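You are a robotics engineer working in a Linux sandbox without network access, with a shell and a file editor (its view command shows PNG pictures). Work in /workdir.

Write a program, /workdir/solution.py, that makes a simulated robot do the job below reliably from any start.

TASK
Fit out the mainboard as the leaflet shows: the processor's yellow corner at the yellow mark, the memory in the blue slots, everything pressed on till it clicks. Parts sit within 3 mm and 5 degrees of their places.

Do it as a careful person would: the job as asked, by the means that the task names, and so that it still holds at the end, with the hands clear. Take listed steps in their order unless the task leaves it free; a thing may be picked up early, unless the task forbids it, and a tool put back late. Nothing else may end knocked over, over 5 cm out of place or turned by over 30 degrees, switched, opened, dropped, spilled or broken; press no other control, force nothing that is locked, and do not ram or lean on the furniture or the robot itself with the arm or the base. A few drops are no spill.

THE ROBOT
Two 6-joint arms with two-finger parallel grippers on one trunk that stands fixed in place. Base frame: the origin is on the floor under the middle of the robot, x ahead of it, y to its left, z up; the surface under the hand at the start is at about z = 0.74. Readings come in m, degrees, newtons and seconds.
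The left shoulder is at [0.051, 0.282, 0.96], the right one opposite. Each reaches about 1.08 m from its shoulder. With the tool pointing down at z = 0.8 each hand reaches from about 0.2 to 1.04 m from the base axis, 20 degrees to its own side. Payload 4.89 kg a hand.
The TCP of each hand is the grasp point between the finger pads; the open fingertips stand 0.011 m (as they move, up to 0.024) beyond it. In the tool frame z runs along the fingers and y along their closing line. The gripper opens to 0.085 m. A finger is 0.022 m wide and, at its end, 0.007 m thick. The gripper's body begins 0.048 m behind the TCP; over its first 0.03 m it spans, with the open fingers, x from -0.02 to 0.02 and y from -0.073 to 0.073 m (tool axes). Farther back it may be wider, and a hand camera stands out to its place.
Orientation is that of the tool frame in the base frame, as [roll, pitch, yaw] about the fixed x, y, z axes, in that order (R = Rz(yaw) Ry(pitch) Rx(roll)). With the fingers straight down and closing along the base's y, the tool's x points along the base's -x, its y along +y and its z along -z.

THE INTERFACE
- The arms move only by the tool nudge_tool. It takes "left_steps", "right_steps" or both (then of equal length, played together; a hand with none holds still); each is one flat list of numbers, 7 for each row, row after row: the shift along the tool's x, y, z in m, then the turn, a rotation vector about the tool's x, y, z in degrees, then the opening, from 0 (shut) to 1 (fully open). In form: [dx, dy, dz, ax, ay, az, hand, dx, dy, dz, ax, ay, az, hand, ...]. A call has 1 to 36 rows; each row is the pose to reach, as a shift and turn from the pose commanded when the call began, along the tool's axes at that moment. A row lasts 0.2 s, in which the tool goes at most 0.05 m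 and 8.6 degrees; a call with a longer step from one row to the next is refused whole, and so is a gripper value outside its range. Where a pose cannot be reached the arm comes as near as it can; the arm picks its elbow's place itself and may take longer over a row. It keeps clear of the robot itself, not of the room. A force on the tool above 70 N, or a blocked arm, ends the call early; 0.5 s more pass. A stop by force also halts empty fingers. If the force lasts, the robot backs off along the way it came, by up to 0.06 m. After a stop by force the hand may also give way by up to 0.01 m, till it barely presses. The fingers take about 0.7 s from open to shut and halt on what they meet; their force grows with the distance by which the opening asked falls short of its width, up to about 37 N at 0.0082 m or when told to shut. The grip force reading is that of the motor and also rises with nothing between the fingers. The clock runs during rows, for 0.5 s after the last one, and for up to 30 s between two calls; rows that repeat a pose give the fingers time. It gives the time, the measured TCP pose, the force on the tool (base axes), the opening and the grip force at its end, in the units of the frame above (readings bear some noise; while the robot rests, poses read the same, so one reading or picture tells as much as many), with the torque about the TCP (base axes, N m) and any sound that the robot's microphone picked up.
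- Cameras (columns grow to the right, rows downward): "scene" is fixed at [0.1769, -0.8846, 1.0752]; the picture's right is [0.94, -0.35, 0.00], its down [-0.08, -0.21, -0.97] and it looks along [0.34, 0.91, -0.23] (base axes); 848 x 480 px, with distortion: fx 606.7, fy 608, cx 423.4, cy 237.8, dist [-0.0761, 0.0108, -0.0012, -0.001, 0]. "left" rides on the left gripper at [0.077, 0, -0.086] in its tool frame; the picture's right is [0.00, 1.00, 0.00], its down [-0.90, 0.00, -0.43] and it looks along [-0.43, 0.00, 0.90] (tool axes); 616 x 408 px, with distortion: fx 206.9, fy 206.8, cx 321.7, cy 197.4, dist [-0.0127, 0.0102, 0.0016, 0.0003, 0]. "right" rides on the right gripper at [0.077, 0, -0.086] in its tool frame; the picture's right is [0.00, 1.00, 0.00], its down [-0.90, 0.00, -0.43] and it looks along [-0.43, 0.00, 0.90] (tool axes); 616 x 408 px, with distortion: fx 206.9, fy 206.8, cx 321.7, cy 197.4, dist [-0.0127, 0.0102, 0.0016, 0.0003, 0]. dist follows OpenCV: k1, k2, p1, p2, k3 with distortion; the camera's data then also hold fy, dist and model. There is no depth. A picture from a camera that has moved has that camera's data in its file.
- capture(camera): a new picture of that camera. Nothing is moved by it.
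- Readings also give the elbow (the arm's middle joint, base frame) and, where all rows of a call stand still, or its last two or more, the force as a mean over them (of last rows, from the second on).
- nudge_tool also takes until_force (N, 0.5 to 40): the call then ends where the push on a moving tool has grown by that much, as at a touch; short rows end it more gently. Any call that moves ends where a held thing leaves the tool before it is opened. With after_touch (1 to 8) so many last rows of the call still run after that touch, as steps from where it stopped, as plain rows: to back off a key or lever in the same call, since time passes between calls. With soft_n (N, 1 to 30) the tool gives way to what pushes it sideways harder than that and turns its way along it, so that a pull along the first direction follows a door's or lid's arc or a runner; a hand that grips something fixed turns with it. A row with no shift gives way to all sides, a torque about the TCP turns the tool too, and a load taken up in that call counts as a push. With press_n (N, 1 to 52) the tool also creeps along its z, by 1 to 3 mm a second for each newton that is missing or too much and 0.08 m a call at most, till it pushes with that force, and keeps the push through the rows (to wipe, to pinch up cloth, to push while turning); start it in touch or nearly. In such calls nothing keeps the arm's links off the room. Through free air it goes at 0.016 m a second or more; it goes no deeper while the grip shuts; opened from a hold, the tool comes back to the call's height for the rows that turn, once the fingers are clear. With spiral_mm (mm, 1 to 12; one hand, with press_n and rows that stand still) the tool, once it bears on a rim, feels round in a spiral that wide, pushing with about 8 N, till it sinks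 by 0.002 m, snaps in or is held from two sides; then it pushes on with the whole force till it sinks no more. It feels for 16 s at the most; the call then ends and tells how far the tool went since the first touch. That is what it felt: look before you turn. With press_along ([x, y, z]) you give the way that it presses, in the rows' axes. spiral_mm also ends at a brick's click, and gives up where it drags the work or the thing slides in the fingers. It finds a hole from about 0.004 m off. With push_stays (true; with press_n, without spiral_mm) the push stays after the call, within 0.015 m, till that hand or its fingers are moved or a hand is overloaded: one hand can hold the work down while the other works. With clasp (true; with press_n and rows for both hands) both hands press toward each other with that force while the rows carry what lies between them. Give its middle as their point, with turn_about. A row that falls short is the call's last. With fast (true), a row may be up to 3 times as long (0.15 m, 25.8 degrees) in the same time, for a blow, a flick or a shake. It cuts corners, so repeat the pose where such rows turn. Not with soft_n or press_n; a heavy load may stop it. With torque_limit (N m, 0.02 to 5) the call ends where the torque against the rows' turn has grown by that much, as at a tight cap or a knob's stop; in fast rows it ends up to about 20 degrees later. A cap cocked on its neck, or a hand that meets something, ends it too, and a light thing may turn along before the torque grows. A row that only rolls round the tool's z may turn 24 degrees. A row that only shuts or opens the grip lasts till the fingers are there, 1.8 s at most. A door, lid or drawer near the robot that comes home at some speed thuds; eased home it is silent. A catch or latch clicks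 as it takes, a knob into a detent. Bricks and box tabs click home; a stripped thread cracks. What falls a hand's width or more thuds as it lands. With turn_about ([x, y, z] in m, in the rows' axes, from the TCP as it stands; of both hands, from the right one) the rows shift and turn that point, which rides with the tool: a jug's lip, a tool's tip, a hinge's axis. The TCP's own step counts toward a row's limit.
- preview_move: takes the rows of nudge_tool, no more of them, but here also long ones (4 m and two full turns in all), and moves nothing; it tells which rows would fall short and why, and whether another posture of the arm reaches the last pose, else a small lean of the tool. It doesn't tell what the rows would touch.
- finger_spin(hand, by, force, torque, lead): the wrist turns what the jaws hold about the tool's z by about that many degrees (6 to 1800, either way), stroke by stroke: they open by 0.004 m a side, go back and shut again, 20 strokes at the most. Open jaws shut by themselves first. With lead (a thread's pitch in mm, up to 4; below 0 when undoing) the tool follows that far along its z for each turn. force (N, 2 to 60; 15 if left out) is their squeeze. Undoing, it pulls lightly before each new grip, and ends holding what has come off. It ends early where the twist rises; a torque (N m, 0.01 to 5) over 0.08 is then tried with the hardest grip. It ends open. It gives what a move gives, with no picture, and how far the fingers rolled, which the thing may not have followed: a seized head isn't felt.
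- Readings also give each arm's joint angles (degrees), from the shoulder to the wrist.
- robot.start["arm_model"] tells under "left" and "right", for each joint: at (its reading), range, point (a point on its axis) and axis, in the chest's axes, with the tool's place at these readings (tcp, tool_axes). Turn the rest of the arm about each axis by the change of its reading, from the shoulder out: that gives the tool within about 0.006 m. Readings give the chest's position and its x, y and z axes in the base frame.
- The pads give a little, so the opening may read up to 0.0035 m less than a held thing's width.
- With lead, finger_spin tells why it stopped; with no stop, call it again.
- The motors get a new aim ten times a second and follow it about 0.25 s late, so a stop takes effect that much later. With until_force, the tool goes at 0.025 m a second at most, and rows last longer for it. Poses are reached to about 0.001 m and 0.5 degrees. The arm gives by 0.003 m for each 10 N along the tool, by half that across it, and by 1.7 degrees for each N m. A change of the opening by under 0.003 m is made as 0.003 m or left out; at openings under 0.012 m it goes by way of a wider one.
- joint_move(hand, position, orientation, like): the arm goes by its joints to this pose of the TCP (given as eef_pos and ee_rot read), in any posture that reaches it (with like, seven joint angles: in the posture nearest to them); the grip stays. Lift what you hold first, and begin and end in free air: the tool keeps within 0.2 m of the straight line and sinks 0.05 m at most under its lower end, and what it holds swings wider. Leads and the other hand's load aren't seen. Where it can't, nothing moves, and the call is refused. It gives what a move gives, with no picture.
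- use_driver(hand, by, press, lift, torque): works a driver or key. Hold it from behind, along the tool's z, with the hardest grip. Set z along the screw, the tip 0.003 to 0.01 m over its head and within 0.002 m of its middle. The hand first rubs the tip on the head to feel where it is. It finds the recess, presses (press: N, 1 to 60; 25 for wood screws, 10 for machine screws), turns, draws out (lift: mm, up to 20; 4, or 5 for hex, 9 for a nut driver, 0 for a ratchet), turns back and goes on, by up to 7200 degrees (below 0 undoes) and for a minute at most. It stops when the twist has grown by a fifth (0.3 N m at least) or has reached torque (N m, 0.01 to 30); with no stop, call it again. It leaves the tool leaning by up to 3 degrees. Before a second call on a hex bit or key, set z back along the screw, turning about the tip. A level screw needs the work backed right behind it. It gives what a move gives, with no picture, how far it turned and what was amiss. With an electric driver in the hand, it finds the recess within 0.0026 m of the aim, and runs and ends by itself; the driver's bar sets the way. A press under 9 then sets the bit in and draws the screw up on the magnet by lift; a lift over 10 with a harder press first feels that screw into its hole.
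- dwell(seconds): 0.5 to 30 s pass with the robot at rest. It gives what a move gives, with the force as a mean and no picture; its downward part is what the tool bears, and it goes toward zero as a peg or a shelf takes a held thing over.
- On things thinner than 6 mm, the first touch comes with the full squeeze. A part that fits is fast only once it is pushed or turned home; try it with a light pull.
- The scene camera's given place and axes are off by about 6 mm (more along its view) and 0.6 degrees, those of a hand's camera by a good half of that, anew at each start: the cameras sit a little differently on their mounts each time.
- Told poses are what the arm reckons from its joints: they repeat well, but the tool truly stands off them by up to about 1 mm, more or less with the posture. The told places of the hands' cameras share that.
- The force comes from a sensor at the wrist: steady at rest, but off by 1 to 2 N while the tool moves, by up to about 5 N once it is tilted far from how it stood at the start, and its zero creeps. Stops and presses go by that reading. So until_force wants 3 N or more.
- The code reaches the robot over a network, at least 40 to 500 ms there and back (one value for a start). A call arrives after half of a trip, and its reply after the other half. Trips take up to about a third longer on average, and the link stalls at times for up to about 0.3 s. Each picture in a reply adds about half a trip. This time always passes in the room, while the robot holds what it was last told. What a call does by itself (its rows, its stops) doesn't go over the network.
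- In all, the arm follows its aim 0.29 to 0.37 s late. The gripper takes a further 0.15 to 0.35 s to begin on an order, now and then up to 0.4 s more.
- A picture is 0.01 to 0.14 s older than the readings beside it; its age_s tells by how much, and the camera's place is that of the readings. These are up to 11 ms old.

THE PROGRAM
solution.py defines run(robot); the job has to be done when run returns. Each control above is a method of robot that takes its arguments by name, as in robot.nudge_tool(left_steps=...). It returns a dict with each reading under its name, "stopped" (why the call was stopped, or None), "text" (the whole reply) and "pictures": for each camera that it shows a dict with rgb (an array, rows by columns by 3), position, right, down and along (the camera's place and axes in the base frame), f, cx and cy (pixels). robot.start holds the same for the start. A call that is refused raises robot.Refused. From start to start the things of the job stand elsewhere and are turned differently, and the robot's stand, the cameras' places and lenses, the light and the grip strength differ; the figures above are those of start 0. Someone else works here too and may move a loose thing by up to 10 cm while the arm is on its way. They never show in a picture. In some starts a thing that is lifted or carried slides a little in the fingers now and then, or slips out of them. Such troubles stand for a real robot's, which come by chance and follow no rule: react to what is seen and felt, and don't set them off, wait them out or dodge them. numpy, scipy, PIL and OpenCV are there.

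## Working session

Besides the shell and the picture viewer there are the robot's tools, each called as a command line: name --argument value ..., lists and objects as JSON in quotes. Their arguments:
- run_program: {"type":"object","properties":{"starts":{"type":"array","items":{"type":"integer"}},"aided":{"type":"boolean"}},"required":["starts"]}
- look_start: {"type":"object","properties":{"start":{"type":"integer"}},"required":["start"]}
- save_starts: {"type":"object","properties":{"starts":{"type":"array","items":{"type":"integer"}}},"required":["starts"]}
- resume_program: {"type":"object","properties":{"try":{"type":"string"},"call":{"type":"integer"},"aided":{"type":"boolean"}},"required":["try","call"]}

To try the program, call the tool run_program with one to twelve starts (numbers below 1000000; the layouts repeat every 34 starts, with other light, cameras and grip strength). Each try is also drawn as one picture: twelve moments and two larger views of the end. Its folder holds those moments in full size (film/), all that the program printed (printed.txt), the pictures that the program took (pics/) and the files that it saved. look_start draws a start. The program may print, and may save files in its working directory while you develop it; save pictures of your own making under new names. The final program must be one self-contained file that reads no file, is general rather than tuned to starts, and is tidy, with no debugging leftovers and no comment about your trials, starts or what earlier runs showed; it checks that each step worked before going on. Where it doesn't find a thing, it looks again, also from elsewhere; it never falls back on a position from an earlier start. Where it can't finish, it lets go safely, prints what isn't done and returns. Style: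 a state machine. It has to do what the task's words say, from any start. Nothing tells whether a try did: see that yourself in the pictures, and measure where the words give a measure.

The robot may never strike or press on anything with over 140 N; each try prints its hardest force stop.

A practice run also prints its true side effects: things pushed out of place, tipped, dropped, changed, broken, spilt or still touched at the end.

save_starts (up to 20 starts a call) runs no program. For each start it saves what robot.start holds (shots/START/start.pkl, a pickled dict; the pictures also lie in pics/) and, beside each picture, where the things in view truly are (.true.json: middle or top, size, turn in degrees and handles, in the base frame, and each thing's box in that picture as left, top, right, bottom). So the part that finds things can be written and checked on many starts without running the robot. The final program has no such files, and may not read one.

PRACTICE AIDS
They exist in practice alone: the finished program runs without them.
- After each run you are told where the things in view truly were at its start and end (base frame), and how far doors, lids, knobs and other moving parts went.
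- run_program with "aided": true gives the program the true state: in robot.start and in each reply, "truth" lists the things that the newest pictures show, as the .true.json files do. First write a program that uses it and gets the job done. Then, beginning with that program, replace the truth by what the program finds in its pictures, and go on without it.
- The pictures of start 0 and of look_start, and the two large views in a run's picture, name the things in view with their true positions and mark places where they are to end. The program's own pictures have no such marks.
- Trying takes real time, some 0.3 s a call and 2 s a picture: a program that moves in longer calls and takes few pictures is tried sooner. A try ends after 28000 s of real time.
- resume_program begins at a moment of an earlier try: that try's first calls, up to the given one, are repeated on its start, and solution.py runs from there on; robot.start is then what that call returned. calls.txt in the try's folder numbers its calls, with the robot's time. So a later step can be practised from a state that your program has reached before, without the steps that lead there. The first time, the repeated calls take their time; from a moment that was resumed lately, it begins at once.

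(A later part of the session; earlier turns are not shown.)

```bash
cd /workdir/dev; cat src/g_plan.py; cat src/f_bench.py
```

```text
# --------------------------------------------------------------------------------- planning

APPROACH = 45.0    # from how far back the fingers come straight at a part
ROOM, LEAST_GAP, GRAZING = 4.0, 0.4, -1.0    # gaps beside the fingers: ample, just enough, at a pinch
SLACKS = (22, 13, 7, 4)    # how much wider than a part the fingers may open to take it

# A grasp is the hand's pose in a part's frame; a scant one takes a thin part off the ground,
# and one that is askew meets its faces obliquely.  A stand adds the hand and the part's own pose.
Grasp = namedtuple('Grasp', 'hold width cost scant askew', defaults=[0, False, False])
Stand = namedtuple('Stand', 'cost hand grasp pose opening')
# A part goes from a stand to its seat, to the table to be taken anew, or to a taker in the air.
# With no goal it is only fetched out into the open.
Route = namedtuple('Route', 'start goal final taker', defaults=[False, None])


@lru_cache(None)
def grasps_of(kind):
    """All the ways to hold a part: each grip, pitched, off centre and less deep."""
    grasps, part = [], [Body(kind.shape, shift())]
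    for grip in kind.grips:
        best = kind.grips[0]
        lesser = 3 if abs(grip.width - best.width) > 2 else apart(grip.frame, best.frame)[0] / 6
        for flip, pitch, along, depth in product((0, 180), range(-180, 180, 15), (0, -4, 4, -8, 8),
                                                 (grip.depth, 0.6 * grip.depth, 0.5)):
            hold = (grip.frame @ turn('z', flip) @ turn('y', pitch)
                    @ shift(along, 0, fingertip(grip.width) - depth))
            if clearance(Body(gripper(grip.width + 1.5), hold), part, 1) > 0.2:
                cost = lesser + (along / 6) ** 2 + 8 * (1 - depth / grip.depth) ** 2
                grasps.append(Grasp(hold, grip.width, cost, scant=depth < 2))
    return grasps


def askew_grasps(part):
    """Ways to get hold of a part that lies awkwardly, with the fingers closing along a level line."""
    for grip in part.kind.grips:
        pinch = part.pose @ grip.frame
        slope, heading = abs(pinch[Z, Y]), np.degrees(np.arctan2(-pinch[X, Y], pinch[Y, Y]))
        low = shift(*spot(pinch)) @ shift(z=-slope * grip.width / 2)
        for flip, skew, pitch, along, depth in product((0, 180), (0, -20, 20), range(-45, 50, 15),
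                                                       (0, -8, 8), (grip.depth, 0.5, -1.5)):
            if slope < 0.77:
                width = grip.width * np.sqrt(1 - slope ** 2)
                pose = (low @ turn('ZY', (heading + flip + skew, pitch))
                        @ shift(along, 0, fingertip(width) - depth))
                cost = abs(skew) / 7 + (along / 6) ** 2 + (grip.depth - depth) / 2 + slope * width / 5
                yield Grasp(inv(part.pose) @ pose, width, cost, scant=depth < 2, askew=True)


def strain(hand, poses):
    """How awkward poses are for a hand: leaning, twisted, or over on the other hand's side."""
    across = np.maximum(-hand.outward * poses[..., Y, 3], 0)
    cost = (tilt_of(poses) / 22) ** 2 + (yaw_of(poses) / 110) ** 2 + across / 150
    return np.where((tilt_of(poses) < 68) & (across < 300), cost, np.inf)


class Site:
    """A place at which a part is taken or left, in any one of some poses."""

    def __init__(self, poses, slacks, others, least=LEAST_GAP, approach=APPROACH):
        self.poses, self.slacks, self.others = np.array(poses), slacks, others
        self.least, self.approach = least, approach
        self.spared = []    # what only the open fingers have to keep off

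    def gap(self, pose, opening, spared=()):
        return clearance(Body(gripper(opening), pose), [*self.others, *spared], ROOM)

    def stand(self, hand, grasp):
        """The best way for a hand to hold the part here by a grasp, if there is one."""
        strains, best = strain(hand, self.poses @ grasp.hold), Stand(np.inf, hand, grasp, None, 0)
        for index in np.argsort(strains):
            if strains[index] >= best.cost:
                break
            at = self.poses[index] @ grasp.hold
            way = [at @ shift(z=back) for back in (0, 12, 28, self.approach)]
            way += [shift(z=up) @ way[-1] for up in (50, 100)]
            if not (all(map(hand.reaches, (at, *way[3:5]))) and self.gap(at, grasp.width) > self.least):
                continue
            for slack in self.slacks:
                opening = min(grasp.width + slack, SPAN)
                gap = min(self.gap(pose, opening, self.spared) for pose in way)
                cost = strains[index] + (ROOM - gap) / 2 + 8 / slack - 8 / self.slacks[0]
                if gap > self.least and cost < best.cost:
                    best = Stand(cost, hand, grasp, self.poses[index], opening)
        return best


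def cheapest(holds, sites, count=1):
    """The stands at all of some sites for those pairs of hand and grasp that cost the least."""
    bounds = [grasp.cost + sum(strain(hand, site.poses @ grasp.hold).min() for site in sites)
              for hand, grasp in holds]
    ranked = []
    for index in np.argsort(bounds):
        if bounds[index] >= (ranked[-1][0] if len(ranked) == count else np.inf):
            break
        (hand, grasp), stands = holds[index], []
        for site in sites:
            stands.append(site.stand(hand, grasp))
            if stands[-1].pose is None:
                break
        else:
            ranked.append((grasp.cost + sum(stand.cost for stand in stands), stands))
            ranked = sorted(ranked, key=itemgetter(0))[:count]
    return [stands for _, stands in ranked]


def free_patch(bench, part):
    """A bare spot of the table, among the fixtures, that both hands reach."""
    low, high = bench.extent
    probe, others = Shape(box(1, 1, (2, 120))), bench.things(part)[1:]
    spots = lattice((high - low) / 2 - 20, 15) + [*(low + high) / 2, bench.table]

    def merit(point):
        room = clearance(Body(probe, shift(*point)), others, part.kind.shape.radius + 45)
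        reached = sum(hand.reaches(shift(z=130) @ shift(*point)) and hand.outward * point[Y] > -270
                      for hand in bench.hands)
        return room + 25 * reached - norm(point - spot(bench.board)) / 30

    return shift(*max(spots, key=merit))


def meeting(bench, part, giver, taker):
    """Stands in the air at which one hand can take a part over from the other, if any."""
    def side_by_side(first, second):
        still = [Body(gripper(second.width), second.hold)]
        return all(clearance(Body(gripper(first.width + slack), first.hold @ shift(z=back)),
                             still, 3) >= 2.5 for slack, back in ((0, 0), (12, 0), (12, 20), (12, 40)))

    for spin in part.kind.turns:
        grasps = giver.grasp, taker.grasp._replace(hold=spin @ taker.grasp.hold)
        if not (side_by_side(*grasps) and side_by_side(*grasps[::-1])):
            continue
        first, second = (grasp.hold[:3, Z] for grasp in grasps)
        up, left, attitude = unit(first + second), unit(first - second) * giver.hand.outward, shift()
        if norm(up) < 0.5 or norm(left) < 0.5:
            continue
        attitude[:3, :3] = np.cross(left, up), left, up
        for x, yaw in product((-60, -150), (0, 30, -30, 60, -60)):
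            pose = bench.board @ shift(x, 0, 140) @ turn('z', yaw) @ attitude
            site = Site([pose @ shift(*-part.kind.shape.middle)], [12], bench.things(part),
                        approach=2 * APPROACH)
            stands = site.stand(giver.hand, grasps[0]), site.stand(taker.hand, grasps[1])
            if all(stand.cost < np.inf for stand in stands):
                return stands
    return None


def plan_route(bench, part, seat, holds):
    """The next leg of a part's way to its seat, for one of some pairs of hand and grasp."""
    kind, others = part.kind, bench.things(part)
    source = [] if part.holder else [Site(part.pose @ kind.turns, SLACKS, others)]
    goal = Site(shift(z=kind.catch) @ seat @ kind.turns, [kind.slack], others)
    tight = Site(goal.poses, goal.slacks, others, GRAZING)
    for stands in cheapest(holds, [tight] if part.holder else [*source, goal]):
        return Route(stands[0], stands[-1], final=True)
    if kind.stands:
        # It is set down upright or, if it is upside down, on an edge from which it tips upright.
        patch, tipping = free_patch(bench, part), [turn('zx', (spin, 75)) for spin in (0, 90, 180, 270)]
        for leans in [[shift()], tipping][:1 + (tilt_of(part.pose) > 100)]:
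            poses = [patch @ turn('z', yaw) @ shift(z=-carry(lean, kind.shape.corners)[:, Z].min()) @ lean
                     for yaw, lean in product(range(0, 360, 45), leans)]
            for stands in cheapest(holds, [*source, Site(poses, [kind.slack + 6], others)]):
                return Route(stands[0], stands[-1])
    givers = [Stand(0, *holds[0], None, 0)] if part.holder else [
        stand for stand, in cheapest(holds, source, 40)]
    takers = [stand for hand in bench.hands
              for stand, in cheapest(list(product([hand], grasps_of(kind))), [goal], 80)]
    pairs = [pair for pair in product(givers, takers) if pair[0].hand is not pair[1].hand]
    for giver, taker in sorted(pairs, key=lambda pair: sum(s.cost + s.grasp.cost for s in pair)):
        stands = meeting(bench, part, giver, taker)
        if stands:
            return Route(giver, stands[0], taker=stands[1])
    return Route(givers[0], None) if givers else None


def plan_fetch(body, others, holds, least=LEAST_GAP):
    """A way to fetch a body into the open by a grasp that is askew."""
    site = Site([body.pose], SLACKS, others, least)
    site.spared = [body]
    return next((Route(stand, None) for stand, in cheapest(holds, [site])), None)


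def pushing_pose(hand, body, point, others):
    """Where a shut hand stands when its fingertips are on a body's top, over a point of it."""
    point = spot(body.pose, point)
    top = shift(*point[:2], max(ground(point[None] + [0, 0, 200], [body])[0], point[Z]))
    leans = shift(), turn('y', -15) @ shift(10), turn('y', 40) @ shift(-11)
    holds = [(hand, Grasp(turn('z', yaw) @ lean @ shift(z=fingertip(0)), 0, cost=yaw % 90 == 0))
             for yaw in range(0, 360, 45) for lean in leans]
    for stand, in cheapest(holds, [Site([shift(z=1) @ top], [1], others)]):
        return top @ stand.grasp.hold
    raise Setback('the fingers cannot get at it to press it')


def ways_out(bench, part):
    """Level shifts that take a part to where the fingers get around it, the best first."""
    shape, others, (low, high) = part.kind.shape, bench.things(part), bench.extent
    holds = [(bench.nearer_hand(part.middle), grasp) for grasp in askew_grasps(part)
             if tilt_of(part.pose @ grasp.hold) < 1]

    def moved(offset):
        return Body(shape, shift(*offset) @ part.pose)

    def hindrance(offset):
        route, end = plan_fetch(moved(offset), others, holds), part.middle[:2] + offset
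        start, *way = (overlap(moved(share * offset), others) for share in np.linspace(0, 1, 6))
        astray = np.maximum(low - end, end - high).clip(0).sum()
        cost = route.start.cost + route.start.grasp.cost if route else 20 - norm(offset) / 30
        return cost + 2 * max(max(way) - start, 0) + astray / 3

    ranked, lengthwise = [], unit(max((part.pose[:2, :3] * np.ptp(shape.corners, axis=0)).T, key=norm))
    for angle in range(0, 360, 30):
        offsets = np.outer((20, 40, 55, 70), turn('z', angle)[:2, :2] @ lengthwise)
        ranked.append(min((hindrance(offset), *offset) for offset in offsets))
    return np.array(sorted(ranked))[:, 1:]


def shoves(bench, part):
    """Stands of a shut hand beside a part, each with a shift that pushes it into more open ground."""
    others, (low, high) = bench.things(part), part.body.bounds
    for offset in ways_out(bench, part):
        heading, holds = np.degrees(np.arctan2(offset[Y], offset[X])), []
        for share, aside, yaw, pitch in product((0, 0.4, 0.7), (0, -5, 5), range(0, 360, 90), (0, -20, 20)):
            level = max(low[Z], bench.table) + 1.2 + share * max(high[Z] - low[Z] - 4, 0)
            pose = (shift(*part.middle[:2], level) @ turn('z', heading) @ shift(y=aside)
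                    @ turn('ZY', (yaw, pitch)) @ shift(-11 * np.sign(pitch), 0, fingertip(0)))
            while clearance(Body(gripper(0), pose), [part.body], 3) < 3:
                pose = shift(*-2 * unit(offset)) @ pose
            holds += [(hand, Grasp(pose, 0, cost=4 * share + abs(aside) / 4)) for hand in bench.hands]
        stroke = offset + 4 * unit(offset)
        sites = [Site([shift(*share * stroke)], [1], others) for share in np.linspace(0, 1, 4)]
        for stands in cheapest(holds, sites):
            yield stands[0], stroke


# -------------------------------------------------------------------------------- the bench

TABLE = Shape(box(2000, 2000, (-50, 0), 'plain'))


@dataclass(eq=False)
class Part:
    """One part; its place is told in the frame of the hand that holds it, if any does."""

    kind: Kind
    place: np.ndarray
    holder: Hand = None
    seated: bool = False

    @property
    def pose(self):
        return self.holder.pose @ self.place if self.holder else self.place

    @pose.setter
    def pose(self, pose):
        self.place = inv(self.holder.pose) @ pose if self.holder else pose

    @property
    def body(self):
        return Body(self.kind.shape, self.pose)

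    @property
    def middle(self):
        return spot(self.pose, self.kind.shape.middle)

    def hand_to(self, hand):
        pose = self.pose
        if self.holder:
            self.holder.load = None
        if hand:
            hand.load = self
        self.holder, self.pose = hand, pose


class Bench:
    """What is known of the things on the table, and safe ways for the hands among them."""

    def __init__(self, robot):
        self.hands = left, right = Hand(robot, 'left'), Hand(robot, 'right')
        left.other, right.other = right, left
        self.table, self.board = 740.0, None
        self.fixtures, self.parts = [], []

    def things(self, without=None):
        parts = [part.body for part in self.parts if part is not without]
        return [Body(TABLE, shift(z=self.table)), *self.fixtures, *parts]

    @property
    def extent(self):
        """Two corners of a stretch that is surely table, since the board and the racks stand on it."""
        corners = np.vstack([body.bounds for body in self.fixtures if body.shape is not LEAFLET])
        return corners.min(0)[:2], corners.max(0)[:2]

    def nearer_hand(self, point):
        return min(self.hands, key=lambda hand: norm(hand.shoulder - point))

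    def is_free(self, hand, start, end, margin):
        """Whether a hand can go straight from one pose to another, and keep a margin with its load."""
        others = [*self.things(hand.load), hand.other.body]
        if norm((spot(end) - spot(start))[:2]) > 150:
            # Long ways keep above what may have been moved or has not been found yet.
            others.append(Body(TABLE, shift(z=self.table + (45 if self.parts else 100))))
        distance, angle = apart(start, end)
        for share in np.linspace(1, 0, int(np.ceil(distance / 15 + angle / 8)) + 1):
            pose = blend(start, end, share)
            moving = [Body(gripper(max(hand.width, hand.opening)), pose)]
            if hand.load:
                moving.append(Body(hand.load.kind.shape, pose @ hand.load.place))
            if ((share and not hand.reaches(pose))
                    or any(clearance(body, others, margin) < margin for body in moving)):
                return False
        return True

    def way(self, hand, target):
        """The lowest free way to a pose: straight, or up, across and down again."""
        start = hand.pose
        low = min(spot(start)[Z], spot(target)[Z])
        bends = sorted(product(range(0, 300, 20), (0, 80, 160)), key=sum)
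        for margin, (lift, detour) in product((20, 8, 1), bends):
            up, over = (shift(z=max(low + lift - spot(pose)[Z], 0)) @ pose for pose in (start, target))
            way = [up, shift(-detour) @ blend(up, over, 0.5), over] if detour else [up, over]
            if (all(self.is_free(hand, pose, pose, margin) for pose in way[1:])
                    and all(self.is_free(hand, *leg, margin) for leg in zip(way, way[1:]))
                    and self.is_free(hand, over, target, -3)):
                return [*way, target]
        raise Setback('no free way leads there')

    def travel(self, hand, target):
        for pose in self.way(hand, target):
            if max(apart(hand.pose, pose)) > 2:
                hand.move(pose, 25 if hand.load else 40)

    def viewpoint(self, hand, wish):
        """The free pose within a hand's reach that comes nearest to the one wished for."""
        for up, back in sorted(product(range(0, 200, 20), range(0, 360, 20)), key=sum):
            pose = shift(-back, 0, up) @ wish
            if self.is_free(hand, shift(z=90) @ pose, pose, 22):
                return pose
        raise Setback('the camera cannot get there')

    def rest(self, hand):
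        """Takes a hand out of the way, to its own side."""
        pose = shift(420, hand.outward * 480, self.table + 260)
        if apart(hand.pose, pose)[0] > 10:
            self.travel(hand, pose)
```

```bash
cd /workdir/dev; cat src/b1_models.py; cat trace.py memx.py memy.py harness.py build.py
```

```text
# ----------------------------------------------------------------------------------- models

CORNERS = list(product((1, -1), (1, -1)))
BOARD_HEIGHT = 19.6
SOCKET_X = 35

# The board's frame lies in the middle of its top face, with the ports toward +y.
BOARD = Shape(
    box(122, 122, (-1.6, 0), 'green'), box(137, 137, (-BOARD_HEIGHT, -9.6), 'metal'),
    box(about(SOCKET_X, 21.5), 21.5, (0, 2.9), 'black'),
    box(about(SOCKET_X, 16.5), 16.5, (0, 3), 'gold'),
    *[box(about(112 * i, 7), about(125 * j, 8), (-9.6, 3), 'red') for i, j in CORNERS],
    *[box(about(SOCKET_X + 39.5 * i, 7.5), about(39.5 * j, 7.5), (0, 13), 'black')
      for i, j in CORNERS],
    *[box(about(42, 68), about(y, 4), (0, 7), 'blue') for y in (-91, -72, 72, 91)],
    *[box(about(42, 68), about(y, 4), (0, 7), 'black') for y in (-81.5, -62.5, 62.5, 81.5)],
    *[box(about(42 + 70 * i, 2), about(77 * j, 18), (0, 13), 'white') for i, j in CORNERS],
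    box(about(-50, 4.5), about(32, 46.5), (0, 11), 'black'),
    box(about(-92, 4.5), about(66, 14.5), (0, 11), 'white'),
    box(about(-104, 5.5), about(18, 10.5), (0, 7), 'red'),
    box(about(-78, 20.7), about(-84, 20.7), (0, 6), 'plain'),
    box(about(104, 9.7), 52, (0, 6), 'plain'), box((86, 93), 40, (0, 8), 'black'),
    box((18, 70), (-118, -108), (0, 13), 'plain'),
    box((-7, 15), (102, 122), (0, 31.6), 'plain'), box((22, 74), (102, 122), (0, 27.6), 'plain'),
    box((81, 111), (102, 122), (0, 15.6), 'plain'),
    drum(12.5, (0, 3.5), 'black', -100, -22, sides=8),
    *[drum(3.5, (0, 8), 'metal', x, y, sides=4) for x, y in [
        (-110, 47), (-69, -48), (-37, -30), (-37, -41), (-64, 89), (-64, 99), (-92, -113),
        (-51, -112), (-40, -112)]])


def leaflet_patch(corners, depths, tone):
    flat = prism(corners, depths, tone, axis=X)
    return flat._replace(corners=carry(shift(z=5) @ turn('y', 29), flat.corners))


LEAFLET = Shape(leaflet_patch([(-219, 0), (219, 0), (226, 312), (-226, 312)], (-5, 9), 'light'),
                box((2, 180), 216, (0, 3), 'light'))
# The leaflet's lowest row of pictures, by which it is recognised.
LEAFLET_FOOT = Shape(
    leaflet_patch([(-216, 0), (110, 0), (110, 96), (-216, 96)], (0, 6), 'light'),
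    leaflet_patch([(74, 31), (45, 86), (-26, 66), (1, 10)], (-0.2, 0), 'dark'),
    leaflet_patch([(-93, 9), (-93, 79), (-166, 79), (-166, 9)], (-0.2, 0), 'dark'))

# A grip pinches its frame's origin along the frame's y, with the fingertips `depth` beyond it.
Grip = namedtuple('Grip', 'frame width depth')
CROSSWISE = turn('z', 90)
FLATWISE = turn('x', 90)


@dataclass(eq=False)
class Kind:
    """A sort of part; its frame lies at its foot and, once it is seated, parallel to the board's."""

    name: str
    shape: Shape
    seats: list              # where the parts of this kind go, in the board's frame
    grips: list              # the best first
    quality: float           # the least quality of a fit by which it counts as seen
    rim: float               # height over the seat at which it meets the seat's rim
    catch: float             # height at which it rests, or is let go, once it has entered
    symmetry: int = 1        # how many turns about z leave it the same
    lookalikes: int = 1      # how many turns leave it the same but for marks and fins
    reversible: bool = False  # whether it has the same outline upside down
    fins: float = 0.0        # the pitch of the fins that run along its x, if it has any
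    badge: tuple = None      # a line along one of its sides, the first half of which is light
    spread: float = 55.0     # from how far aside it is looked at
    aliases: tuple = (shift(),)    # shifts under which it looks much the same
    stands: bool = True      # whether it stands upright on the bare table
    clicks: bool = True
    sunken: bool = False     # whether its seat leaves no room for the fingers
    slack: float = 8.0       # how much wider the fingers open to let it go
    push_at: tuple = ((0, 0),)
    leaning: Shape = None    # what is seen of it when it leans steeply and mirrors the ground

    @cached_property
    def turns(self):
        return np.array([turn('z', 360 * k / self.symmetry) for k in range(self.symmetry)])

    def guise(self, pose):
        """The shape by which it is recognised in a pose, and that shape's pose."""
        if self.leaning and 0.15 < abs(pose[Z, Z]) < 0.8:
            return self.leaning, pose @ turn('z', np.degrees(np.arctan2(-pose[Z, X], pose[Z, Y])))
        return self.shape, pose


PROCESSOR = Kind(
    'processor',
    Shape(box(18.75, 18.75, (0, 1.2), 'green'), box(16, 16, (1.2, 4.4), 'metal'),
          prism([(-15.6, 15.6), (-15.6, 6), (-6, 15.6)], (4.4, 4.45), 'gold')),
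    seats=[(SOCKET_X, 0, 3)],
    grips=[Grip(shift(z=0.6) @ way, 37.5, 5) for way in (shift(), CROSSWISE)]
    + [Grip(shift(z=2.8) @ way, 32, 1.2) for way in (shift(), CROSSWISE)],
    quality=0.33, rim=6, catch=7, lookalikes=4, clicks=False, sunken=True)

PROCESSOR_SINK = Kind(
    'processor heat sink',
    Shape(drum(16, (0, 3), 'red', sides=8), box(44, 44, (3, 6), 'grey'),
          box(29, 29, (6, 31.8), 'metal'), box(29, 29, (31.8, 32), 'plain'),
          *[drum(2.4, (2.9, 6.1), 'dark', 37.5 * i, 37.5 * j, sides=8) for i, j in CORNERS],
          *[box(about(25 * i, 3.2), about(25 * j, 3.2), (32, 33), 'black') for i, j in CORNERS]),
    seats=[(SOCKET_X, 0, 7.4)],
    grips=[Grip(shift(z=22) @ way, 58, 10) for way in (shift(), CROSSWISE)],
    quality=0.36, rim=6, catch=0, symmetry=2, lookalikes=4, fins=3, clicks=False, slack=14)

PIN = Kind(
    'push pin',
    Shape(drum(1.7, (1, 12.3), 'light', sides=10), drum(4.2, (12.3, 25), 'black', sides=14),
          drum(6, (25, 35.6), 'black')),
    seats=[(SOCKET_X + 37.5 * i, 37.5 * j, 0.9) for i, j in CORNERS],
    grips=[Grip(shift(z=30.5), 12, 7.5), Grip(shift(z=16), 8.4, 3.5),
           Grip(shift(z=18) @ FLATWISE, 35.5, 3)],
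    quality=0.36, rim=13, catch=9, symmetry=24, stands=False)

FAN = Kind(
    'cooler fan',
    Shape(prism([(30, 27.5), (27.5, 30), (-27.5, 30), (-30, 27.5), (-30, -27.5), (-27.5, -30),
                 (27.5, -30), (30, -27.5)], (0, 15), 'dark'),
          drum(10.3, (15, 15.05), 'purple'),
          *[drum(2.2, (-0.05, 15.05), 'black', 25 * i, 25 * j, sides=10) for i, j in CORNERS]),
    seats=[(SOCKET_X, 0, 39.4)],
    grips=[Grip(shift(z=7.5) @ way, 60, 5.5) for way in (shift(), CROSSWISE)],
    quality=0.36, rim=5, catch=3, lookalikes=4, reversible=True, slack=14,
    badge=((-30, -21, 7.5), (-30, 21, 7.5)), spread=110)

SQUARE_SINK = Kind(
    'square heat sink', Shape(box(17.5, 17.9, (0, 18), 'gold')),
    seats=[(-78, -84, 2.5)],
    grips=[Grip(shift(z=12), 36, 6), Grip(shift(z=12) @ CROSSWISE, 35, 6)],
    quality=0.26, rim=4, catch=1.5, symmetry=2, lookalikes=4, reversible=True, fins=3.85)

NARROW_SINK = Kind(
    'narrow heat sink', Shape(box(7, 22, (0, 24), 'blue')),
    seats=[(104, -27, 2.5), (104, 27, 2.5)],
    grips=[Grip(shift(z=17) @ CROSSWISE, 14, 6), Grip(shift(z=14), 44, 5),
           Grip(shift(z=12) @ FLATWISE, 24, 4)],
    quality=0.26, rim=4, catch=1.5, symmetry=2, reversible=True, fins=3.9, slack=6)

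MEMORY = Kind(
    'memory stick',
    Shape(box(66.7, 0.65, (3.5, 31.25), 'green'), box(66.7, 0.65, (0, 3.5), 'gold'),
          *[box(about(side * (13.7 + 14.2 * k), 5.6), 1.8, (9.5, 22.5), 'black')
            for side in (-1, 1) for k in range(4)],
          box((-56, -15), (-1.9, -1.8), (10.5, 21.5), 'light')),
    seats=[(42, y, 2.5) for y in (-72, -91, 72, 91)],
    grips=[Grip(shift(x, 0, 25), 3.4, 7) for x in (0, -54, 54)]
    + [Grip(shift(x, 0, 15.6) @ FLATWISE, 31.25, 3) for x in (-28, 28, 0, -54, 54)],
    quality=0.26, rim=11, catch=6, lookalikes=2, stands=False, slack=1.3,
    push_at=((0, 0), (-45, 0), (45, 0)), badge=((-54, -1.9, 16), (54, -1.9, 16)),
    aliases=(shift(), shift(-14.2), shift(14.2)))

MODULE = Kind(
    'security module',
    Shape(box(0.8, 9, (9, 28), 'green'), box(3, 7.75, (0, 9), 'black'),
          box((-2.3, -0.8), 5, (13, 22), 'black'), box((0.8, 2.3), 5, (13, 22), 'black')),
    seats=[(-104, 18, 2.3)],
    grips=[Grip(shift(z=22), 18, 8), Grip(shift(z=25) @ CROSSWISE, 1.6, 2.5),
           Grip(shift(z=4.5), 15.5, 2.5), Grip(shift(z=14) @ FLATWISE, 28, 2.5)],
    quality=0.28, rim=5, catch=2, stands=False, slack=6)

COIN = Kind(
    'coin cell', Shape(drum(10, (0.1, 3.1), 'plain'), drum(9.7, (0, 3.2), 'metal')),
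    seats=[(-100, -22, 3.5)], grips=[Grip(shift(z=1.6), 20, 5.5)],
    quality=0.48, rim=5, catch=6, symmetry=24, reversible=True, sunken=True, slack=6,
    leaning=Shape(prism([spot(turn('z', angle), (10, 0, 0))[:2] for angle in range(26, 155, 16)],
                        (0.1, 3.1), 'light'), drum(9.8, (0, 3.2), 'plain')))


def bracket(y):
    return [box((-14, 1.5), (y, y + 1), (8, 80), 'metal'), box((-14, 1.5), (y, y + 11), (79, 80), 'metal')]


NETWORK_CARD = Kind(
    'network card',
    Shape(box(0.8, (-27.7, 49.3), (8, 55.5), 'blue'), box(0.8, 10, (0, 8), 'gold'),
          box((-6.8, -0.8), (-7.7, 11.8), (8, 28.5), 'black'),
          box((-14, -0.8), (30.3, 49.3), (8, 24.5), 'metal'), *bracket(49.3)),
    seats=[(-92, 66, 3.2)],
    grips=[Grip(shift(0, 6, 46) @ CROSSWISE, 1.6, 9),
           Grip(shift(0, 28, 31.5) @ CROSSWISE @ FLATWISE, 47, 4),
           Grip(shift(0, -22, 31.5) @ CROSSWISE @ FLATWISE, 47, 4),
           Grip(shift(0, 0, 27.75) @ CROSSWISE @ FLATWISE, 55.5, 4), Grip(shift(0, 11.3, 36), 78, 4)],
    quality=0.24, rim=8.5, catch=3, stands=False, slack=11)

VIDEO_CARD = Kind(
    'video card',
    Shape(box(0.8, (-61.3, 84), (8, 63), 'red'), box(0.8, 42, (0, 8), 'gold'),
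          box((-12.5, -0.8), (-44, 40), (8.5, 57.5), 'black'),
          box((-10, -0.8), (73, 84), (20.5, 55), 'metal'), *bracket(84)),
    seats=[(-50, 32, 3.2)],
    grips=[Grip(shift(-5.8, 2, 50) @ CROSSWISE, 13.2, 11)]
    + [Grip(shift(0, y, 31.5) @ CROSSWISE @ FLATWISE, 63, 4) for y in (-28, 3, 34)],
    quality=0.24, rim=8.5, catch=3, stands=False, slack=10, push_at=((0, 0), (0, -35), (0, 35)))

# The leaflet's order.
KINDS = [PROCESSOR, PROCESSOR_SINK, PIN, FAN, SQUARE_SINK, NARROW_SINK, MEMORY, MODULE, COIN,
         NETWORK_CARD, VIDEO_CARD]


@dataclass(eq=False)
class Rack:
    """A holder on the table, and the places in it at which it offers parts."""

    shape: Shape
    stock: list

    @cached_property
    def stocked(self):
        parts = [part._replace(corners=part.corners + place)
                 for kind, place in self.stock for part in kind.shape.prisms]
        return Shape(*self.shape.prisms, *parts)


RACKS = [
    Rack(Shape(box(25, 55, (0, 3), 'dark'), box(12, about(24, 12), (3, 14), 'dark'),
               drum(6, (3, 14), 'dark', 0, -36, sides=10)),
         [(PROCESSOR, (0, 24, 14)), (COIN, (0, -36, 14))]),
    Rack(Shape(box(78, 18, (0, 16.5), 'white')), [(PIN, (x, 0, 4)) for x in (60, 20, -20, -60)]),
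    Rack(Shape(box(78, 70, (0, 12), 'white')), [(MEMORY, (0, y, 4)) for y in (-56, -20, 16, 52)]),
    Rack(Shape(box(55, 85, (0, 12), 'white')),
         [(MODULE, (-30, -69, 3)), (NETWORK_CARD, (-25, 4, 4)), (VIDEO_CARD, (33, -8, 4))]),
]

import traceback
_F=open('trace.txt','w');JOB=[None]
def T(*a):
    r=BENCH[0].hands[0].robot;print('%4d %6.0f'%(r.n,r.last['time']),*a,file=_F,flush=True)
def B(p):
    b=BENCH[0].board;p=inv(b)@p if b is not None else p
    return '[%.1f %.1f %.1f y%.1f t%.1f]'%(*spot(p),yaw_of(p),tilt_of(p))
def _desc(s):
    if s is None or s.pose is None: return '-'
    at=s.pose@s.grasp.hold;return '%s(w%.1f o%.0f y%.0f t%.0f c%.1f+%.1f)'%(s.hand.side[0],s.grasp.width,s.opening,yaw_of(at),tilt_of(at),s.cost,s.grasp.cost)
def _truth(J):
    if not J.part: return ''
    r=BENCH[0].hands[0].robot;L=[t for t in r.last.get('truth') or [] if J.part.kind.name in t['name']]
    if not L: return ''
    t=min(L,key=lambda t:norm(np.array(t['centre'])*1e3-J.part.middle))
    return 'truth-mine %s yaw %.1f tilt %.1f'%(np.array(t['centre'])*1e3-J.part.middle,t['yaw']+90,t['tilt'])
def _wrap_state(name):
    f=getattr(Job,name)
    def g(J):
        JOB[0]=J;TAG[0]=name;c=_t.process_time();T('==',name,J.part.kind.name if J.part else '')
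        try: return f(J)
        except Exception as e:
            T('!!',repr(e),'' if isinstance(e,Setback) else traceback.format_exc(),[B(h.pose) for h in J.bench.hands]);raise
        finally:
            if name!='choose': T('   end cpu %.1f'%(_t.process_time()-c),B(J.part.pose) if J.part else '',_truth(J))
    setattr(Job,name,g)
for _s in State:
    if _s is not State.DONE: _wrap_state(_s.name.lower())
def _wrap(owner,name,say):
    f=getattr(owner,name) if owner else globals()[name]
    def g(*a,**k):
        r=f(*a,**k);s=say(r,*a,**k)
        if s: T('  ',name,s)
        return r
    if owner: setattr(owner,name,g)
    else: globals()[name]=g
import sys as _sys
_wrap(None,'plan_route',lambda r,*a,**k:'NONE' if not r else _desc(r.start)+('=>' if r.final else '->')+_desc(r.goal)+(' taker '+_desc(r.taker) if r.taker else ''))
_wrap(None,'plan_fetch',lambda r,*a,**k:'' if _sys._getframe(2).f_code.co_name!='pick' else 'NONE' if not r else _desc(r.start))
_wrap(None,'search',lambda r,*a,**k:' '.join('%s q%.2f'%(B(f.pose),f.quality) for f in r[:1]) or 'nothing')
_wrap(None,'refine',lambda r,sh,p,*a,**k:'%s q%.2f moved %.1f %.1f'%(B(r.pose),r.quality,*apart(r.pose,p,sh.middle)) if _sys._getframe(2).f_code.co_name in ('aim','push_home') else '')
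_wrap(None,'calibrate',lambda r,*a,**k:'mount %s board %s'%(step_between(np.eye(4),r[0])*[1,1,1,57.3,57.3,57.3],spot(r[1])))
_wrap(None,'register',lambda r,v,b:'%s'%(spot(r@b)-spot(b)))
_wrap(Hand,'feel',lambda r,h,d,f,*a,**k:'%s %.0f %gN -> %s %s F%s w%.1f clicks %d'%(h.side[0],d,f,r,B(h.pose),h.force,h.width,h.clicks))
_wrap(Hand,'grip',lambda r,h,o:'%s %.1f -> %.1f F%s'%(h.side[0],o,h.width,h.force))
_wrap(None,'fit_in_hand',lambda r,k,h,p,v:'change %s q%.2f'%(step_between(inv(h)@k.guise(h@p)[1],inv(h)@r.pose,k.shape.middle)*[1,1,1,57.3,57.3,57.3],r.quality))
_wrap(Job,'fit_at',lambda r,J,g,v:'%s q%.2f moved %.1f %.1f'%(B(r.pose),r.quality,*apart(r.pose,g,J.part.kind.shape.middle)))
_wrap(Hand,'draw',lambda r,h,*a,**k:'%s %s w%.1f'%(r,B(h.pose),h.width))
_wrap(Hand,'rub',lambda r,h,*a,**k:'%s %s %s'%(a,B(h.pose),h.stopped))
_wrap(Changes,'weighed',lambda r,c,sh,f:'%.2f'%r.quality if _sys._getframe(2).f_code.co_name=='search' and 'self' in _sys._getframe(2).f_locals else '')
_fin=Job.finish
def _finish(J):
    if J.todo and J.part and SKIP:
        print('SKIP',J.part.kind.name);T('SKIP')
        if J.part.holder:
            try: J.lay_down()
            except Exception: return _fin(J)
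        J.part.seated=True;J.todo.pop(0);return State.CHOOSE
    return _fin(J)
Job.finish=_finish;SKIP=True;Job.PATIENCE=8
_print=print
def print(*a,**k):
    if k or a[0] in('CRASH','calls'): return _print(*a,**k)
    T('PRINT',*a)
def run(robot):
    J=Job(Spy(robot))
    if 'PRE' in globals(): PRE(J)
    try: J.run()
    except Exception as e: print('CRASH',repr(e))
    r=J.bench.hands[0].robot;print('calls',r.n,'time',r.last['time'])
    if r.last.get('truth') and J.bench.board is not None:
        TAG[0]='end';h=J.bench.hands[0];seen={}
        for y in (110,-110):
            J.bench.travel(h,J.bench.board@shift(-20,y,130));h.look()
            seen.update({(t['name'],*t['centre']):t for t in r.last['truth']})
        T('ENDTILT',len(seen),[(t['name'][:8],t['tilt']) for t in seen.values() if t['tilt']>1])
# dev only: only the memory, with the true tilts after each call
_sv=Job.survey
def _late(J):
    s=_sv(J);J.todo=[t for t in J.todo if t[0] is MEMORY];return s
Job.survey=_late
_pl=Hand.play
def _p(h,poses,**k):
    try: return _pl(h,poses,**k)
    finally:
        b=BENCH[0].board
        if TAG[0] in('insert','push_home','straighten'):
            L=sorted((round(t['centre'][1]*1e3-b[1,3],1).item(),t['tilt']) for t in h.robot.last['truth'] if t['name']=='memory stick' and abs(t['centre'][1]*1e3-b[1,3])<100)
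            T('   TILT',B(h.pose),'w%.1f'%h.width,h.force,' '.join('%g/%d'%a for a in L))
Hand.play=_p
_lg=Job.let_go;CNT=[0]
def _l(hand,opening,distance=APPROACH):
    if hand.load:
        CNT[0]+=1;hand.load.hand_to(None);w=hand.width;home=hand.pose;r=hand.robot
        st=lambda:[(round(t['centre'][2]*1e3),t['tilt']) for t in sorted(r.last['truth'],key=lambda t:abs(t['centre'][1]*1e3-hand.pose[1,3])) if t['name']=='memory stick' and abs(t['centre'][1]*1e3-hand.pose[1,3])<30]
        for d in [(0.3,0.8,1.3),(1.3,1.0,0.6,1.7),(1.9,2.3,2.7),(1.4,1.2,1.0,0.8)][CNT[0]-1]:
            f0=r.last[hand.side+'_gripper_force'];hand.grip(w+d);f1=r.last[hand.side+'_gripper_force'];w1=hand.width;txt=r.last['text']
            hand.play([shift(z=z)@home for z in (1,2,3,4,5,5,5)],until_force=12)
            T('  STRAT %.1f w%.1f->%.1f grip %.1f->%.1f y%.1f dz%.1f'%(d,w,w1,f0,f1,spot(inv(BENCH[0].board)@hand.pose)[1],hand.pose[2,3]-home[2,3]),hand.force,bool(hand.stopped),st(),[l for l in txt.splitlines() if 'open' in l or 'wider' in l][:1])
            hand.move(home);hand.grip(0)
        opening=w+1.2
    _lg(hand,opening,distance)
Job.let_go=staticmethod(_l)
import pickle,time as _t
np.set_printoptions(precision=1,suppress=True,linewidth=200)
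LOG=[];TRUTH={};TAG=['']
class Spy:
    def __init__(s,r): s.r=r;s.start=r.start;s.Refused=r.Refused;s.n=0;s.last=r.start
    def __getattr__(s,k):
        f=getattr(s.r,k)
        def g(**a):
            s.n+=1;r=f(**a);s.last={**s.last,**r};return r
        return g
_look=Hand.look
def _l(H):
    v=_look(H);v.i=H.robot.n
    LOG.append(dict(n=H.robot.n,tag=TAG[0],side=H.side,pose=v.pose,hands=[(h.pose,h.width) for h in (H,H.other)],gains=TABLE_GREY/np.median(H.table_colours,0),truth=H.robot.last.get('truth'),board=BENCH[0].board,
        fixtures=[(SHAPES.index(b.shape),b.pose) for b in BENCH[0].fixtures],parts=[(KINDS.index(p.kind),p.pose,bool(p.holder),p.seated) for p in BENCH[0].parts]))
    pickle.dump(LOG,open('log.pkl','wb'));return v
Hand.look=_l
SHAPES=[BOARD,LEAFLET]+[r.shape for r in RACKS]
BENCH=[None];_bi=Bench.__init__
def _b(s,r): _bi(s,r);BENCH[0]=s
Bench.__init__=_b
import sys,glob
src=''.join(open(f).read() for f in sorted(glob.glob('/workdir/dev/src/*.py')))
src=src.rstrip()+'\n'
open('/workdir/dev/core.py','w').write(src)
if len(sys.argv)>1:
    extra=''.join('\n\n'+open('/workdir/dev/'+f).read() for f in sys.argv[1:] if f!='final')
    open('/workdir/solution.py','w').write(src+extra)
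```

```bash
cd /workdir; ls; ls -d */0*2[3-5]* 2>/dev/null; cat dev/rg; cat dev/py; cat dev/nom.py
```

```text
dev
pics
runs
shots
solution.py
start0
runs/005_start23
runs/006_start24
runs/007_start24
runs/011_start24
runs/012_start24
runs/013_start24
runs/014_start24
runs/015_start24
runs/016_start23
runs/021_start124
runs/023_start141
runs/024_start141
runs/024_start144
runs/024_start147
runs/025_start141
runs/025_start144
#!/bin/bash
# rg run_start from to [extra exclude]
awk -v a=$2 -v b=$3 '$1>=a && $1<=b' ../runs/$1/trace.txt | grep -vE "register|PRINT|feel . 45 20|== recover|${4:-XXX}" | sed -E "s/\) \['\[.*/)/" | ./sh
#!/bin/bash
rm -f /tmp/m.png; cd /workdir/dev; python3 build.py; (echo "from viz import *"; cat) > _tmp.py; OMP_NUM_THREADS=1 OPENBLAS_NUM_THREADS=1 python3 _tmp.py "$@"
def hull(w):
    i,t=w/2,-fingertip(w);sec=[(i+6,t+5.5),(i+11.5,t+5.5),(i+32,t+47),(i+6,t+47)]
    return Shape(*[prism([(s*y,z) for y,z in sec],(-8,8),axis=X) for s in(1,-1)])
def nom(d,skip=0):
  R=Run(d);l=[l for l in R.log if l['tag']=='locate'][0];J=job_at(l,0);b=J.bench
  for n,(k,p) in enumerate(list(J.todo)):
    J.choose()
    if n>=skip:
        r=plan_route(b,J.part,J.seat,J.holds(grasps_of(k)));o=b.things(J.part);out=[]
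        for s in (r.start,r.goal):
            if not s: continue
            at=s.pose@s.grasp.hold
            if s is r.goal and not k.sunken: at=shift(z=-k.catch)@at
            out+=[clearance(Body(g(w),at),o,9) for w in(s.grasp.width,s.opening) for g in(gripper,hull)]
        top=k.shape.corners[:,2].max();print('%-12s'%k.name[:12],Bd(J,J.part.pose),rdesc(r),'x%.0f depth %.1f'%(r.start.grasp.hold[0,3],top-spot(r.start.grasp.hold,(0,0,-fingertip(r.start.grasp.width)))[2]),np.array(out).round(1))
    J.tick_off()
```

```bash
cd /workdir; grep -E "STRAT|!!|ENDTILT|== (insert|push)" runs/025_start141/trace.txt | cut -c1-220 | head -60; echo; grep -E "TILT|!!|== (insert|push)|grip|feel" runs/024_start144/trace.txt | cut -c1-200 | tail -70
```

```text
  75    154 == insert memory stick
  85    175   STRAT 0.3 w3.6->3.6 grip 39.4->5.6 y-72.4 dz2.0 [-0.2 -0.9 -5.3] False [(778, 0)] []
  89    182   STRAT 0.8 w3.6->3.6 grip 38.7->5.0 y-72.7 dz2.2 [-2.9  0.  -4.3] False [(778, 0)] []
  93    188   STRAT 1.3 w3.6->3.6 grip 39.8->1.0 y-72.8 dz3.4 [-0.6 -0.3  1.2] True [(778, 1)] []
 110    215 == insert memory stick
 121    236   STRAT 1.3 w3.6->4.0 grip 39.2->1.4 y-91.3 dz4.0 [-0.8  0.1  0.9] True [(778, 0), (778, 1)] []
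 125    242   STRAT 1.0 w3.6->3.6 grip 39.3->5.3 y-91.5 dz5.4 [ 0.2 -0.6  0.4] True [(778, 1), (778, 1)] []
 129    247   STRAT 0.6 w3.6->3.6 grip 39.6->5.9 y-91.4 dz4.6 [-0.1 -0.3  1.2] True [(778, 1), (778, 1)] []
 133    254   STRAT 1.7 w3.6->3.6 grip 39.6->1.1 y-91.4 dz5.2 [-0.9  0.   0.4] False [(778, 1), (778, 1)] []
 152    284 == insert memory stick
 164    306   STRAT 1.9 w3.6->5.9 grip 39.7->0.0 y71.3 dz5.9 [-0.1 -0.9  0.9] False [(778, 0)] []
 168    313   STRAT 2.3 w3.6->5.3 grip 39.9->0.1 y71.3 dz4.6 [ 0.  -0.1  0.7] False [(778, 0)] []
 172    320   STRAT 2.7 w3.6->7.3 grip 39.3->0.1 y72.0 dz4.3 [ 0.2 -0.4  0.1] False [(778, 1)] []
 188    345 == insert memory stick
 191    352 !! Setback('it slipped out of the fingers')  ['[42.1 91.4 71.2 y0.3 t0.5]', '[-241.9 -390.3 240.2 y0.2 t0.4]']
 251    459 !! Setback('the fingers could not get around it')  ['[-242.7 569.3 240.4 y-0.1 t0.3]', '[-36.5 86.0 51.5 y0.2 t0.1]']
 312    561 == insert memory stick
 323    585   STRAT 1.4 w3.6->3.6 grip 40.0->1.6 y90.8 dz3.7 [ 0.2 -0.2  0.4] False [(781, 3), (778, 3)] []
 327    590   STRAT 1.2 w3.6->3.6 grip 39.4->1.5 y90.9 dz4.3 [ 0.  -0.5  0.5] True [(781, 3), (778, 3)] []
 331    597   STRAT 1.0 w3.6->3.6 grip 39.3->5.1 y90.9 dz3.7 [-0.2 -0.2 -1.8] False [(783, 1), (778, 3)] []
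 335    603   STRAT 0.8 w3.6->3.6 grip 39.7->5.2 y91.3 dz0.4 [ 0.1 -0.4 -0.2] True [(783, 2), (778, 3)] []
 339    609 == push_home memory stick
 343    616 !! Setback('the arm fell short of its aim')  ['[-242.6 570.1 239.8 y0.1 t0.4]', '[42.7 91.6 83.6 y45.0 t0.9]']
 402    721 !! Setback('it slipped out of the fingers')  ['[-243.0 569.3 239.9 y0.3 t0.1]', '[63.5 61.9 103.9 y52.1 t13.0]']
 479    867 == insert memory stick
 488    886 !! IndexError('list index out of range') Traceback (most recent call last):
 493    891 ENDTILT 17 []

 106    217    TILT [40.8 -90.4 44.2 y-0.1 t0.4] w4.7 [-0.1  0.4 -0.1] -90.7/1 -72.7/0
 106    217    grip l 5.2 -> 4.7 F[-0.1  0.4 -0.1]
 107    218    TILT [40.8 -90.7 44.2 y-0.1 t0.4] w3.5 [-0.3 -1.1  0. ] -90.7/1 -72.7/0
 107    218    grip l 0.0 -> 3.5 F[-0.3 -1.1  0. ]
 108    219    TILT [40.8 -90.7 44.2 y-0.1 t0.5] w3.5 [-0.3  0.  -0.1] -90.7/1 -72.7/0
 108    219    grip l 4.2 -> 3.5 F[-0.3  0.  -0.1]
 109    221    TILT [40.8 -90.8 44.2 y-0.1 t0.5] w3.5 [-0.2  0.3 -0.2] -90.7/1 -72.7/0
 109    221    grip l 0.0 -> 3.5 F[-0.2  0.3 -0.2]
 111    226    TILT [40.8 -90.8 44.2 y-0.1 t0.6] w5.9 [-0.1  0.4 -0.4] -90.7/1 -72.7/0
 111    226    grip l 7.0 -> 5.9 F[-0.1  0.4 -0.4]
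 112    227    TILT [40.8 -90.8 44.2 y-0.1 t0.6] w3.5 [-0.2  0.1 -0.3] -90.7/1 -72.7/0
 112    227    grip l 0.0 -> 3.5 F[-0.2  0.1 -0.3]
 113    228    TILT [40.8 -90.8 44.2 y-0.1 t0.6] w3.5 [-0.2  0.2 -0.3] -90.7/1 -72.7/0
 113    228    grip l 3.2 -> 3.5 F[-0.2  0.2 -0.3]
 114    230    TILT [40.8 -90.6 44.2 y-0.1 t0.6] w7.4 [-0.3  0.2 -0.4] -90.7/1 -69.7/10
 114    230    grip l 6.6 -> 7.4 F[-0.3  0.2 -0.4]
 115    231    TILT [40.8 -90.6 44.2 y-0.1 t0.6] w7.4 [ 0.   0.2 -0.3] -90.7/1 -69.7/10
 115    231    grip l 6.5 -> 7.4 F[ 0.   0.2 -0.3]
 116    234    TILT [40.8 -90.7 89.0 y-0.1 t0.6] w7.4 [-0.4  0.4 -1. ] -90.7/1 -69.7/10
 116    234    feel l 45 20N -> False [40.8 -90.7 89.0 y-0.1 t0.6] F[-0.4  0.4 -1. ] w7.4 clicks 2
 128    252    feel l 45 5N -> False [60.7 272.5 25.6 y-0.3 t0.3] F[-0.3  0.   0.1] w25.7 clicks 2
 129    254    grip l 0.0 -> 3.5 F[-0.4 -0.6  0.2]
 130    258 == insert memory stick
 131    259    TILT [60.3 272.9 95.9 y-0.3 t0.4] w3.5 [-0.3  0.2 -1. ] -90.7/1 -69.7/10
 132    263    TILT [43.2 71.7 95.0 y-0.3 t0.2] w3.5 [-0.1  0.5 -0.3] -90.7/1 -69.7/10 71.3/0
 133    264    TILT [42.1 71.4 71.5 y-0.3 t0.5] w3.5 [-0.2  0.4 -0.3] -90.7/1 -69.7/10 71.3/0
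 135    266    TILT [42.3 71.0 63.9 y-0.3 t0.6] w3.5 [-0.6  0.3 -0.4] -90.7/1 -69.7/10 71.3/0
 136    267    TILT [42.3 71.0 64.0 y-0.3 t0.6] w3.5 [-0.9  0.2 -0.6] -90.7/1 -69.7/10 71.3/0
 137    268    TILT [41.9 72.5 64.2 y-0.3 t0.2] w3.5 [-0.6  0.1 -0.3] -90.7/1 -69.7/10 72.3/0
 138    271    TILT [41.9 72.1 49.1 y-0.3 t0.3] w3.5 [-0.5  0.2 -0.5] -90.7/1 -69.7/10 72.3/0
 138    271    feel l 28 9N -> True [41.9 72.1 49.1 y-0.3 t0.3] F[-0.5  0.2 -0.5] w3.5 clicks 2
 139    273    TILT [42.1 71.8 48.2 y-0.3 t0.3] w3.5 [-3.4  0.  -0.2] -90.7/1 -69.7/10 72.3/0
 139    273    feel l 15 14N -> True [42.1 71.8 48.2 y-0.3 t0.3] F[-3.4  0.  -0.2] w3.5 clicks 2
 140    276    TILT [42.3 71.7 44.2 y-0.3 t0.0] w3.5 [-0.6  0.   1.2] -90.7/1 -69.7/10 71.3/0
 140    276    feel l 19 21N -> True [42.3 71.7 44.2 y-0.3 t0.0] F[-0.6  0.   1.2] w3.5 clicks 3
 141    278    TILT [43.1 71.8 44.2 y-0.3 t0.1] w5.9 [-0.5  0.5  0. ] -90.7/1 -69.7/10 71.3/0
 141    278    grip l 6.5 -> 5.9 F[-0.5  0.5  0. ]
 142    280    TILT [42.0 72.3 89.1 y-0.3 t0.1] w5.9 [-0.4  0.7 -1.5] -90.7/1 -69.7/10 71.3/0
 142    280    feel l 45 20N -> False [42.0 72.3 89.1 y-0.3 t0.1] F[-0.4  0.7 -1.5] w5.9 clicks 3
 151    295    feel l 45 5N -> False [59.9 308.5 25.9 y-0.2 t0.0] F[-0.8  0.2 -0.3] w25.0 clicks 3
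 152    296    grip l 0.0 -> 3.5 F[-0.5  0.3 -0.2]
 153    300 == insert memory stick
 154    302    TILT [59.9 308.3 115.3 y-0.2 t0.0] w3.5 [-0.1  0.7 -1.1] -90.7/1 -69.7/10 71.3/0
 155    305    TILT [42.2 90.5 115.0 y-0.2 t0.0] w3.5 [-0.2  0.9 -0.9] -90.7/1 -69.7/10 71.3/0 90.3/0
 156    306    TILT [41.4 90.8 72.6 y-0.2 t0.0] w3.5 [-0.5  0.7 -0.4] -90.7/1 -69.7/10 71.3/0 91.3/0
 158    308    TILT [41.8 89.7 64.3 y0.3 t0.0] w3.5 [-0.2  0.8 -0.1] -90.7/1 -69.7/10 71.3/0 90.3/0
 159    309    TILT [41.6 90.9 64.3 y-0.2 t0.0] w3.5 [-0.4  0.6 -0.4] -90.7/1 -69.7/10 71.3/0 91.3/0
 160    311    TILT [41.6 90.9 64.3 y-0.2 t0.0] w3.5 [-0.4  0.4 -0.7] -90.7/1 -69.7/10 71.3/0 91.3/0
 161    314    TILT [41.5 89.7 49.1 y-0.2 t0.1] w3.5 [ 0.   0.  -1.7] -90.7/1 -69.7/10 71.3/0 90.3/0
 161    314    feel l 28 9N -> True [41.5 89.7 49.1 y-0.2 t0.1] F[ 0.   0.  -1.7] w3.5 clicks 3
 162    316    TILT [41.7 90.0 46.5 y-0.2 t0.1] w3.5 [ 0.7  0.2 -5.4] -90.7/1 -69.7/10 71.3/0 90.3/0
 162    316    feel l 14 14N -> True [41.7 90.0 46.5 y-0.2 t0.1] F[ 0.7  0.2 -5.4] w3.5 clicks 3
 163    318    TILT [41.6 89.9 45.1 y-0.2 t0.2] w3.5 [-1.8  0.7  0.4] -90.7/1 -69.7/10 71.3/0 90.3/0
 163    318    feel l 17 21N -> True [41.6 89.9 45.1 y-0.2 t0.2] F[-1.8  0.7  0.4] w3.5 clicks 4
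 164    320    TILT [41.6 89.8 45.1 y-0.2 t0.2] w3.5 [-0.4  0.6 -0.1] -90.7/1 -69.7/10 71.3/0 90.3/1
 164    320    grip l 3.3 -> 3.5 F[-0.4  0.6 -0.1]
 165    321    TILT [41.6 89.8 45.5 y-0.2 t0.2] w7.4 [-0.5  0.5  0.7] -90.7/1 -69.7/10 71.3/2 90.3/1
 165    321    grip l 7.3 -> 7.4 F[-0.5  0.5  0.7]
 166    323    TILT [41.5 89.9 45.1 y-0.2 t0.2] w3.5 [-0.7  1.4  1.7] -90.7/1 -69.7/10 71.3/2 90.3/0
 166    323    grip l 0.0 -> 3.5 F[-0.7  1.4  1.7]
 168    329    TILT [41.2 89.7 45.3 y-0.2 t0.2] w6.2 [-0.4 -0.7  1.9] -90.7/1 -69.7/10 69.3/10 90.3/0
 168    329    grip l 7.0 -> 6.2 F[-0.4 -0.7  1.9]
 169    330    TILT [41.2 89.7 45.3 y-0.2 t0.2] w6.2 [-0.6 -0.5  2. ] -90.7/1 -69.7/10 69.3/10 90.3/0
 169    330    grip l 6.5 -> 6.2 F[-0.6 -0.5  2. ]
 170    333    TILT [41.1 89.8 89.7 y-0.2 t0.2] w6.6 [-0.3  0.8 -1. ] -90.7/1 -69.7/10 69.3/10 90.3/0
 170    333    feel l 45 20N -> False [41.1 89.8 89.7 y-0.2 t0.2] F[-0.3  0.8 -1. ] w6.6 clicks 4
 171    334    grip l 6.6 -> 6.6 F[-0.3  0.7 -1.2]
 172    336    feel l 45 20N -> False [41.0 90.0 134.8 y-0.2 t0.2] F[ 0.1  0.5 -1.1] w6.6 clicks 4
 173    338    feel l 25 9N -> False [40.5 89.9 159.8 y-0.2 t0.2] F[ 0.   0.3 -1.2] w6.6 clicks 4
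 178    348 ENDTILT 16 [('memory s', 10), ('memory s', 10)]
```

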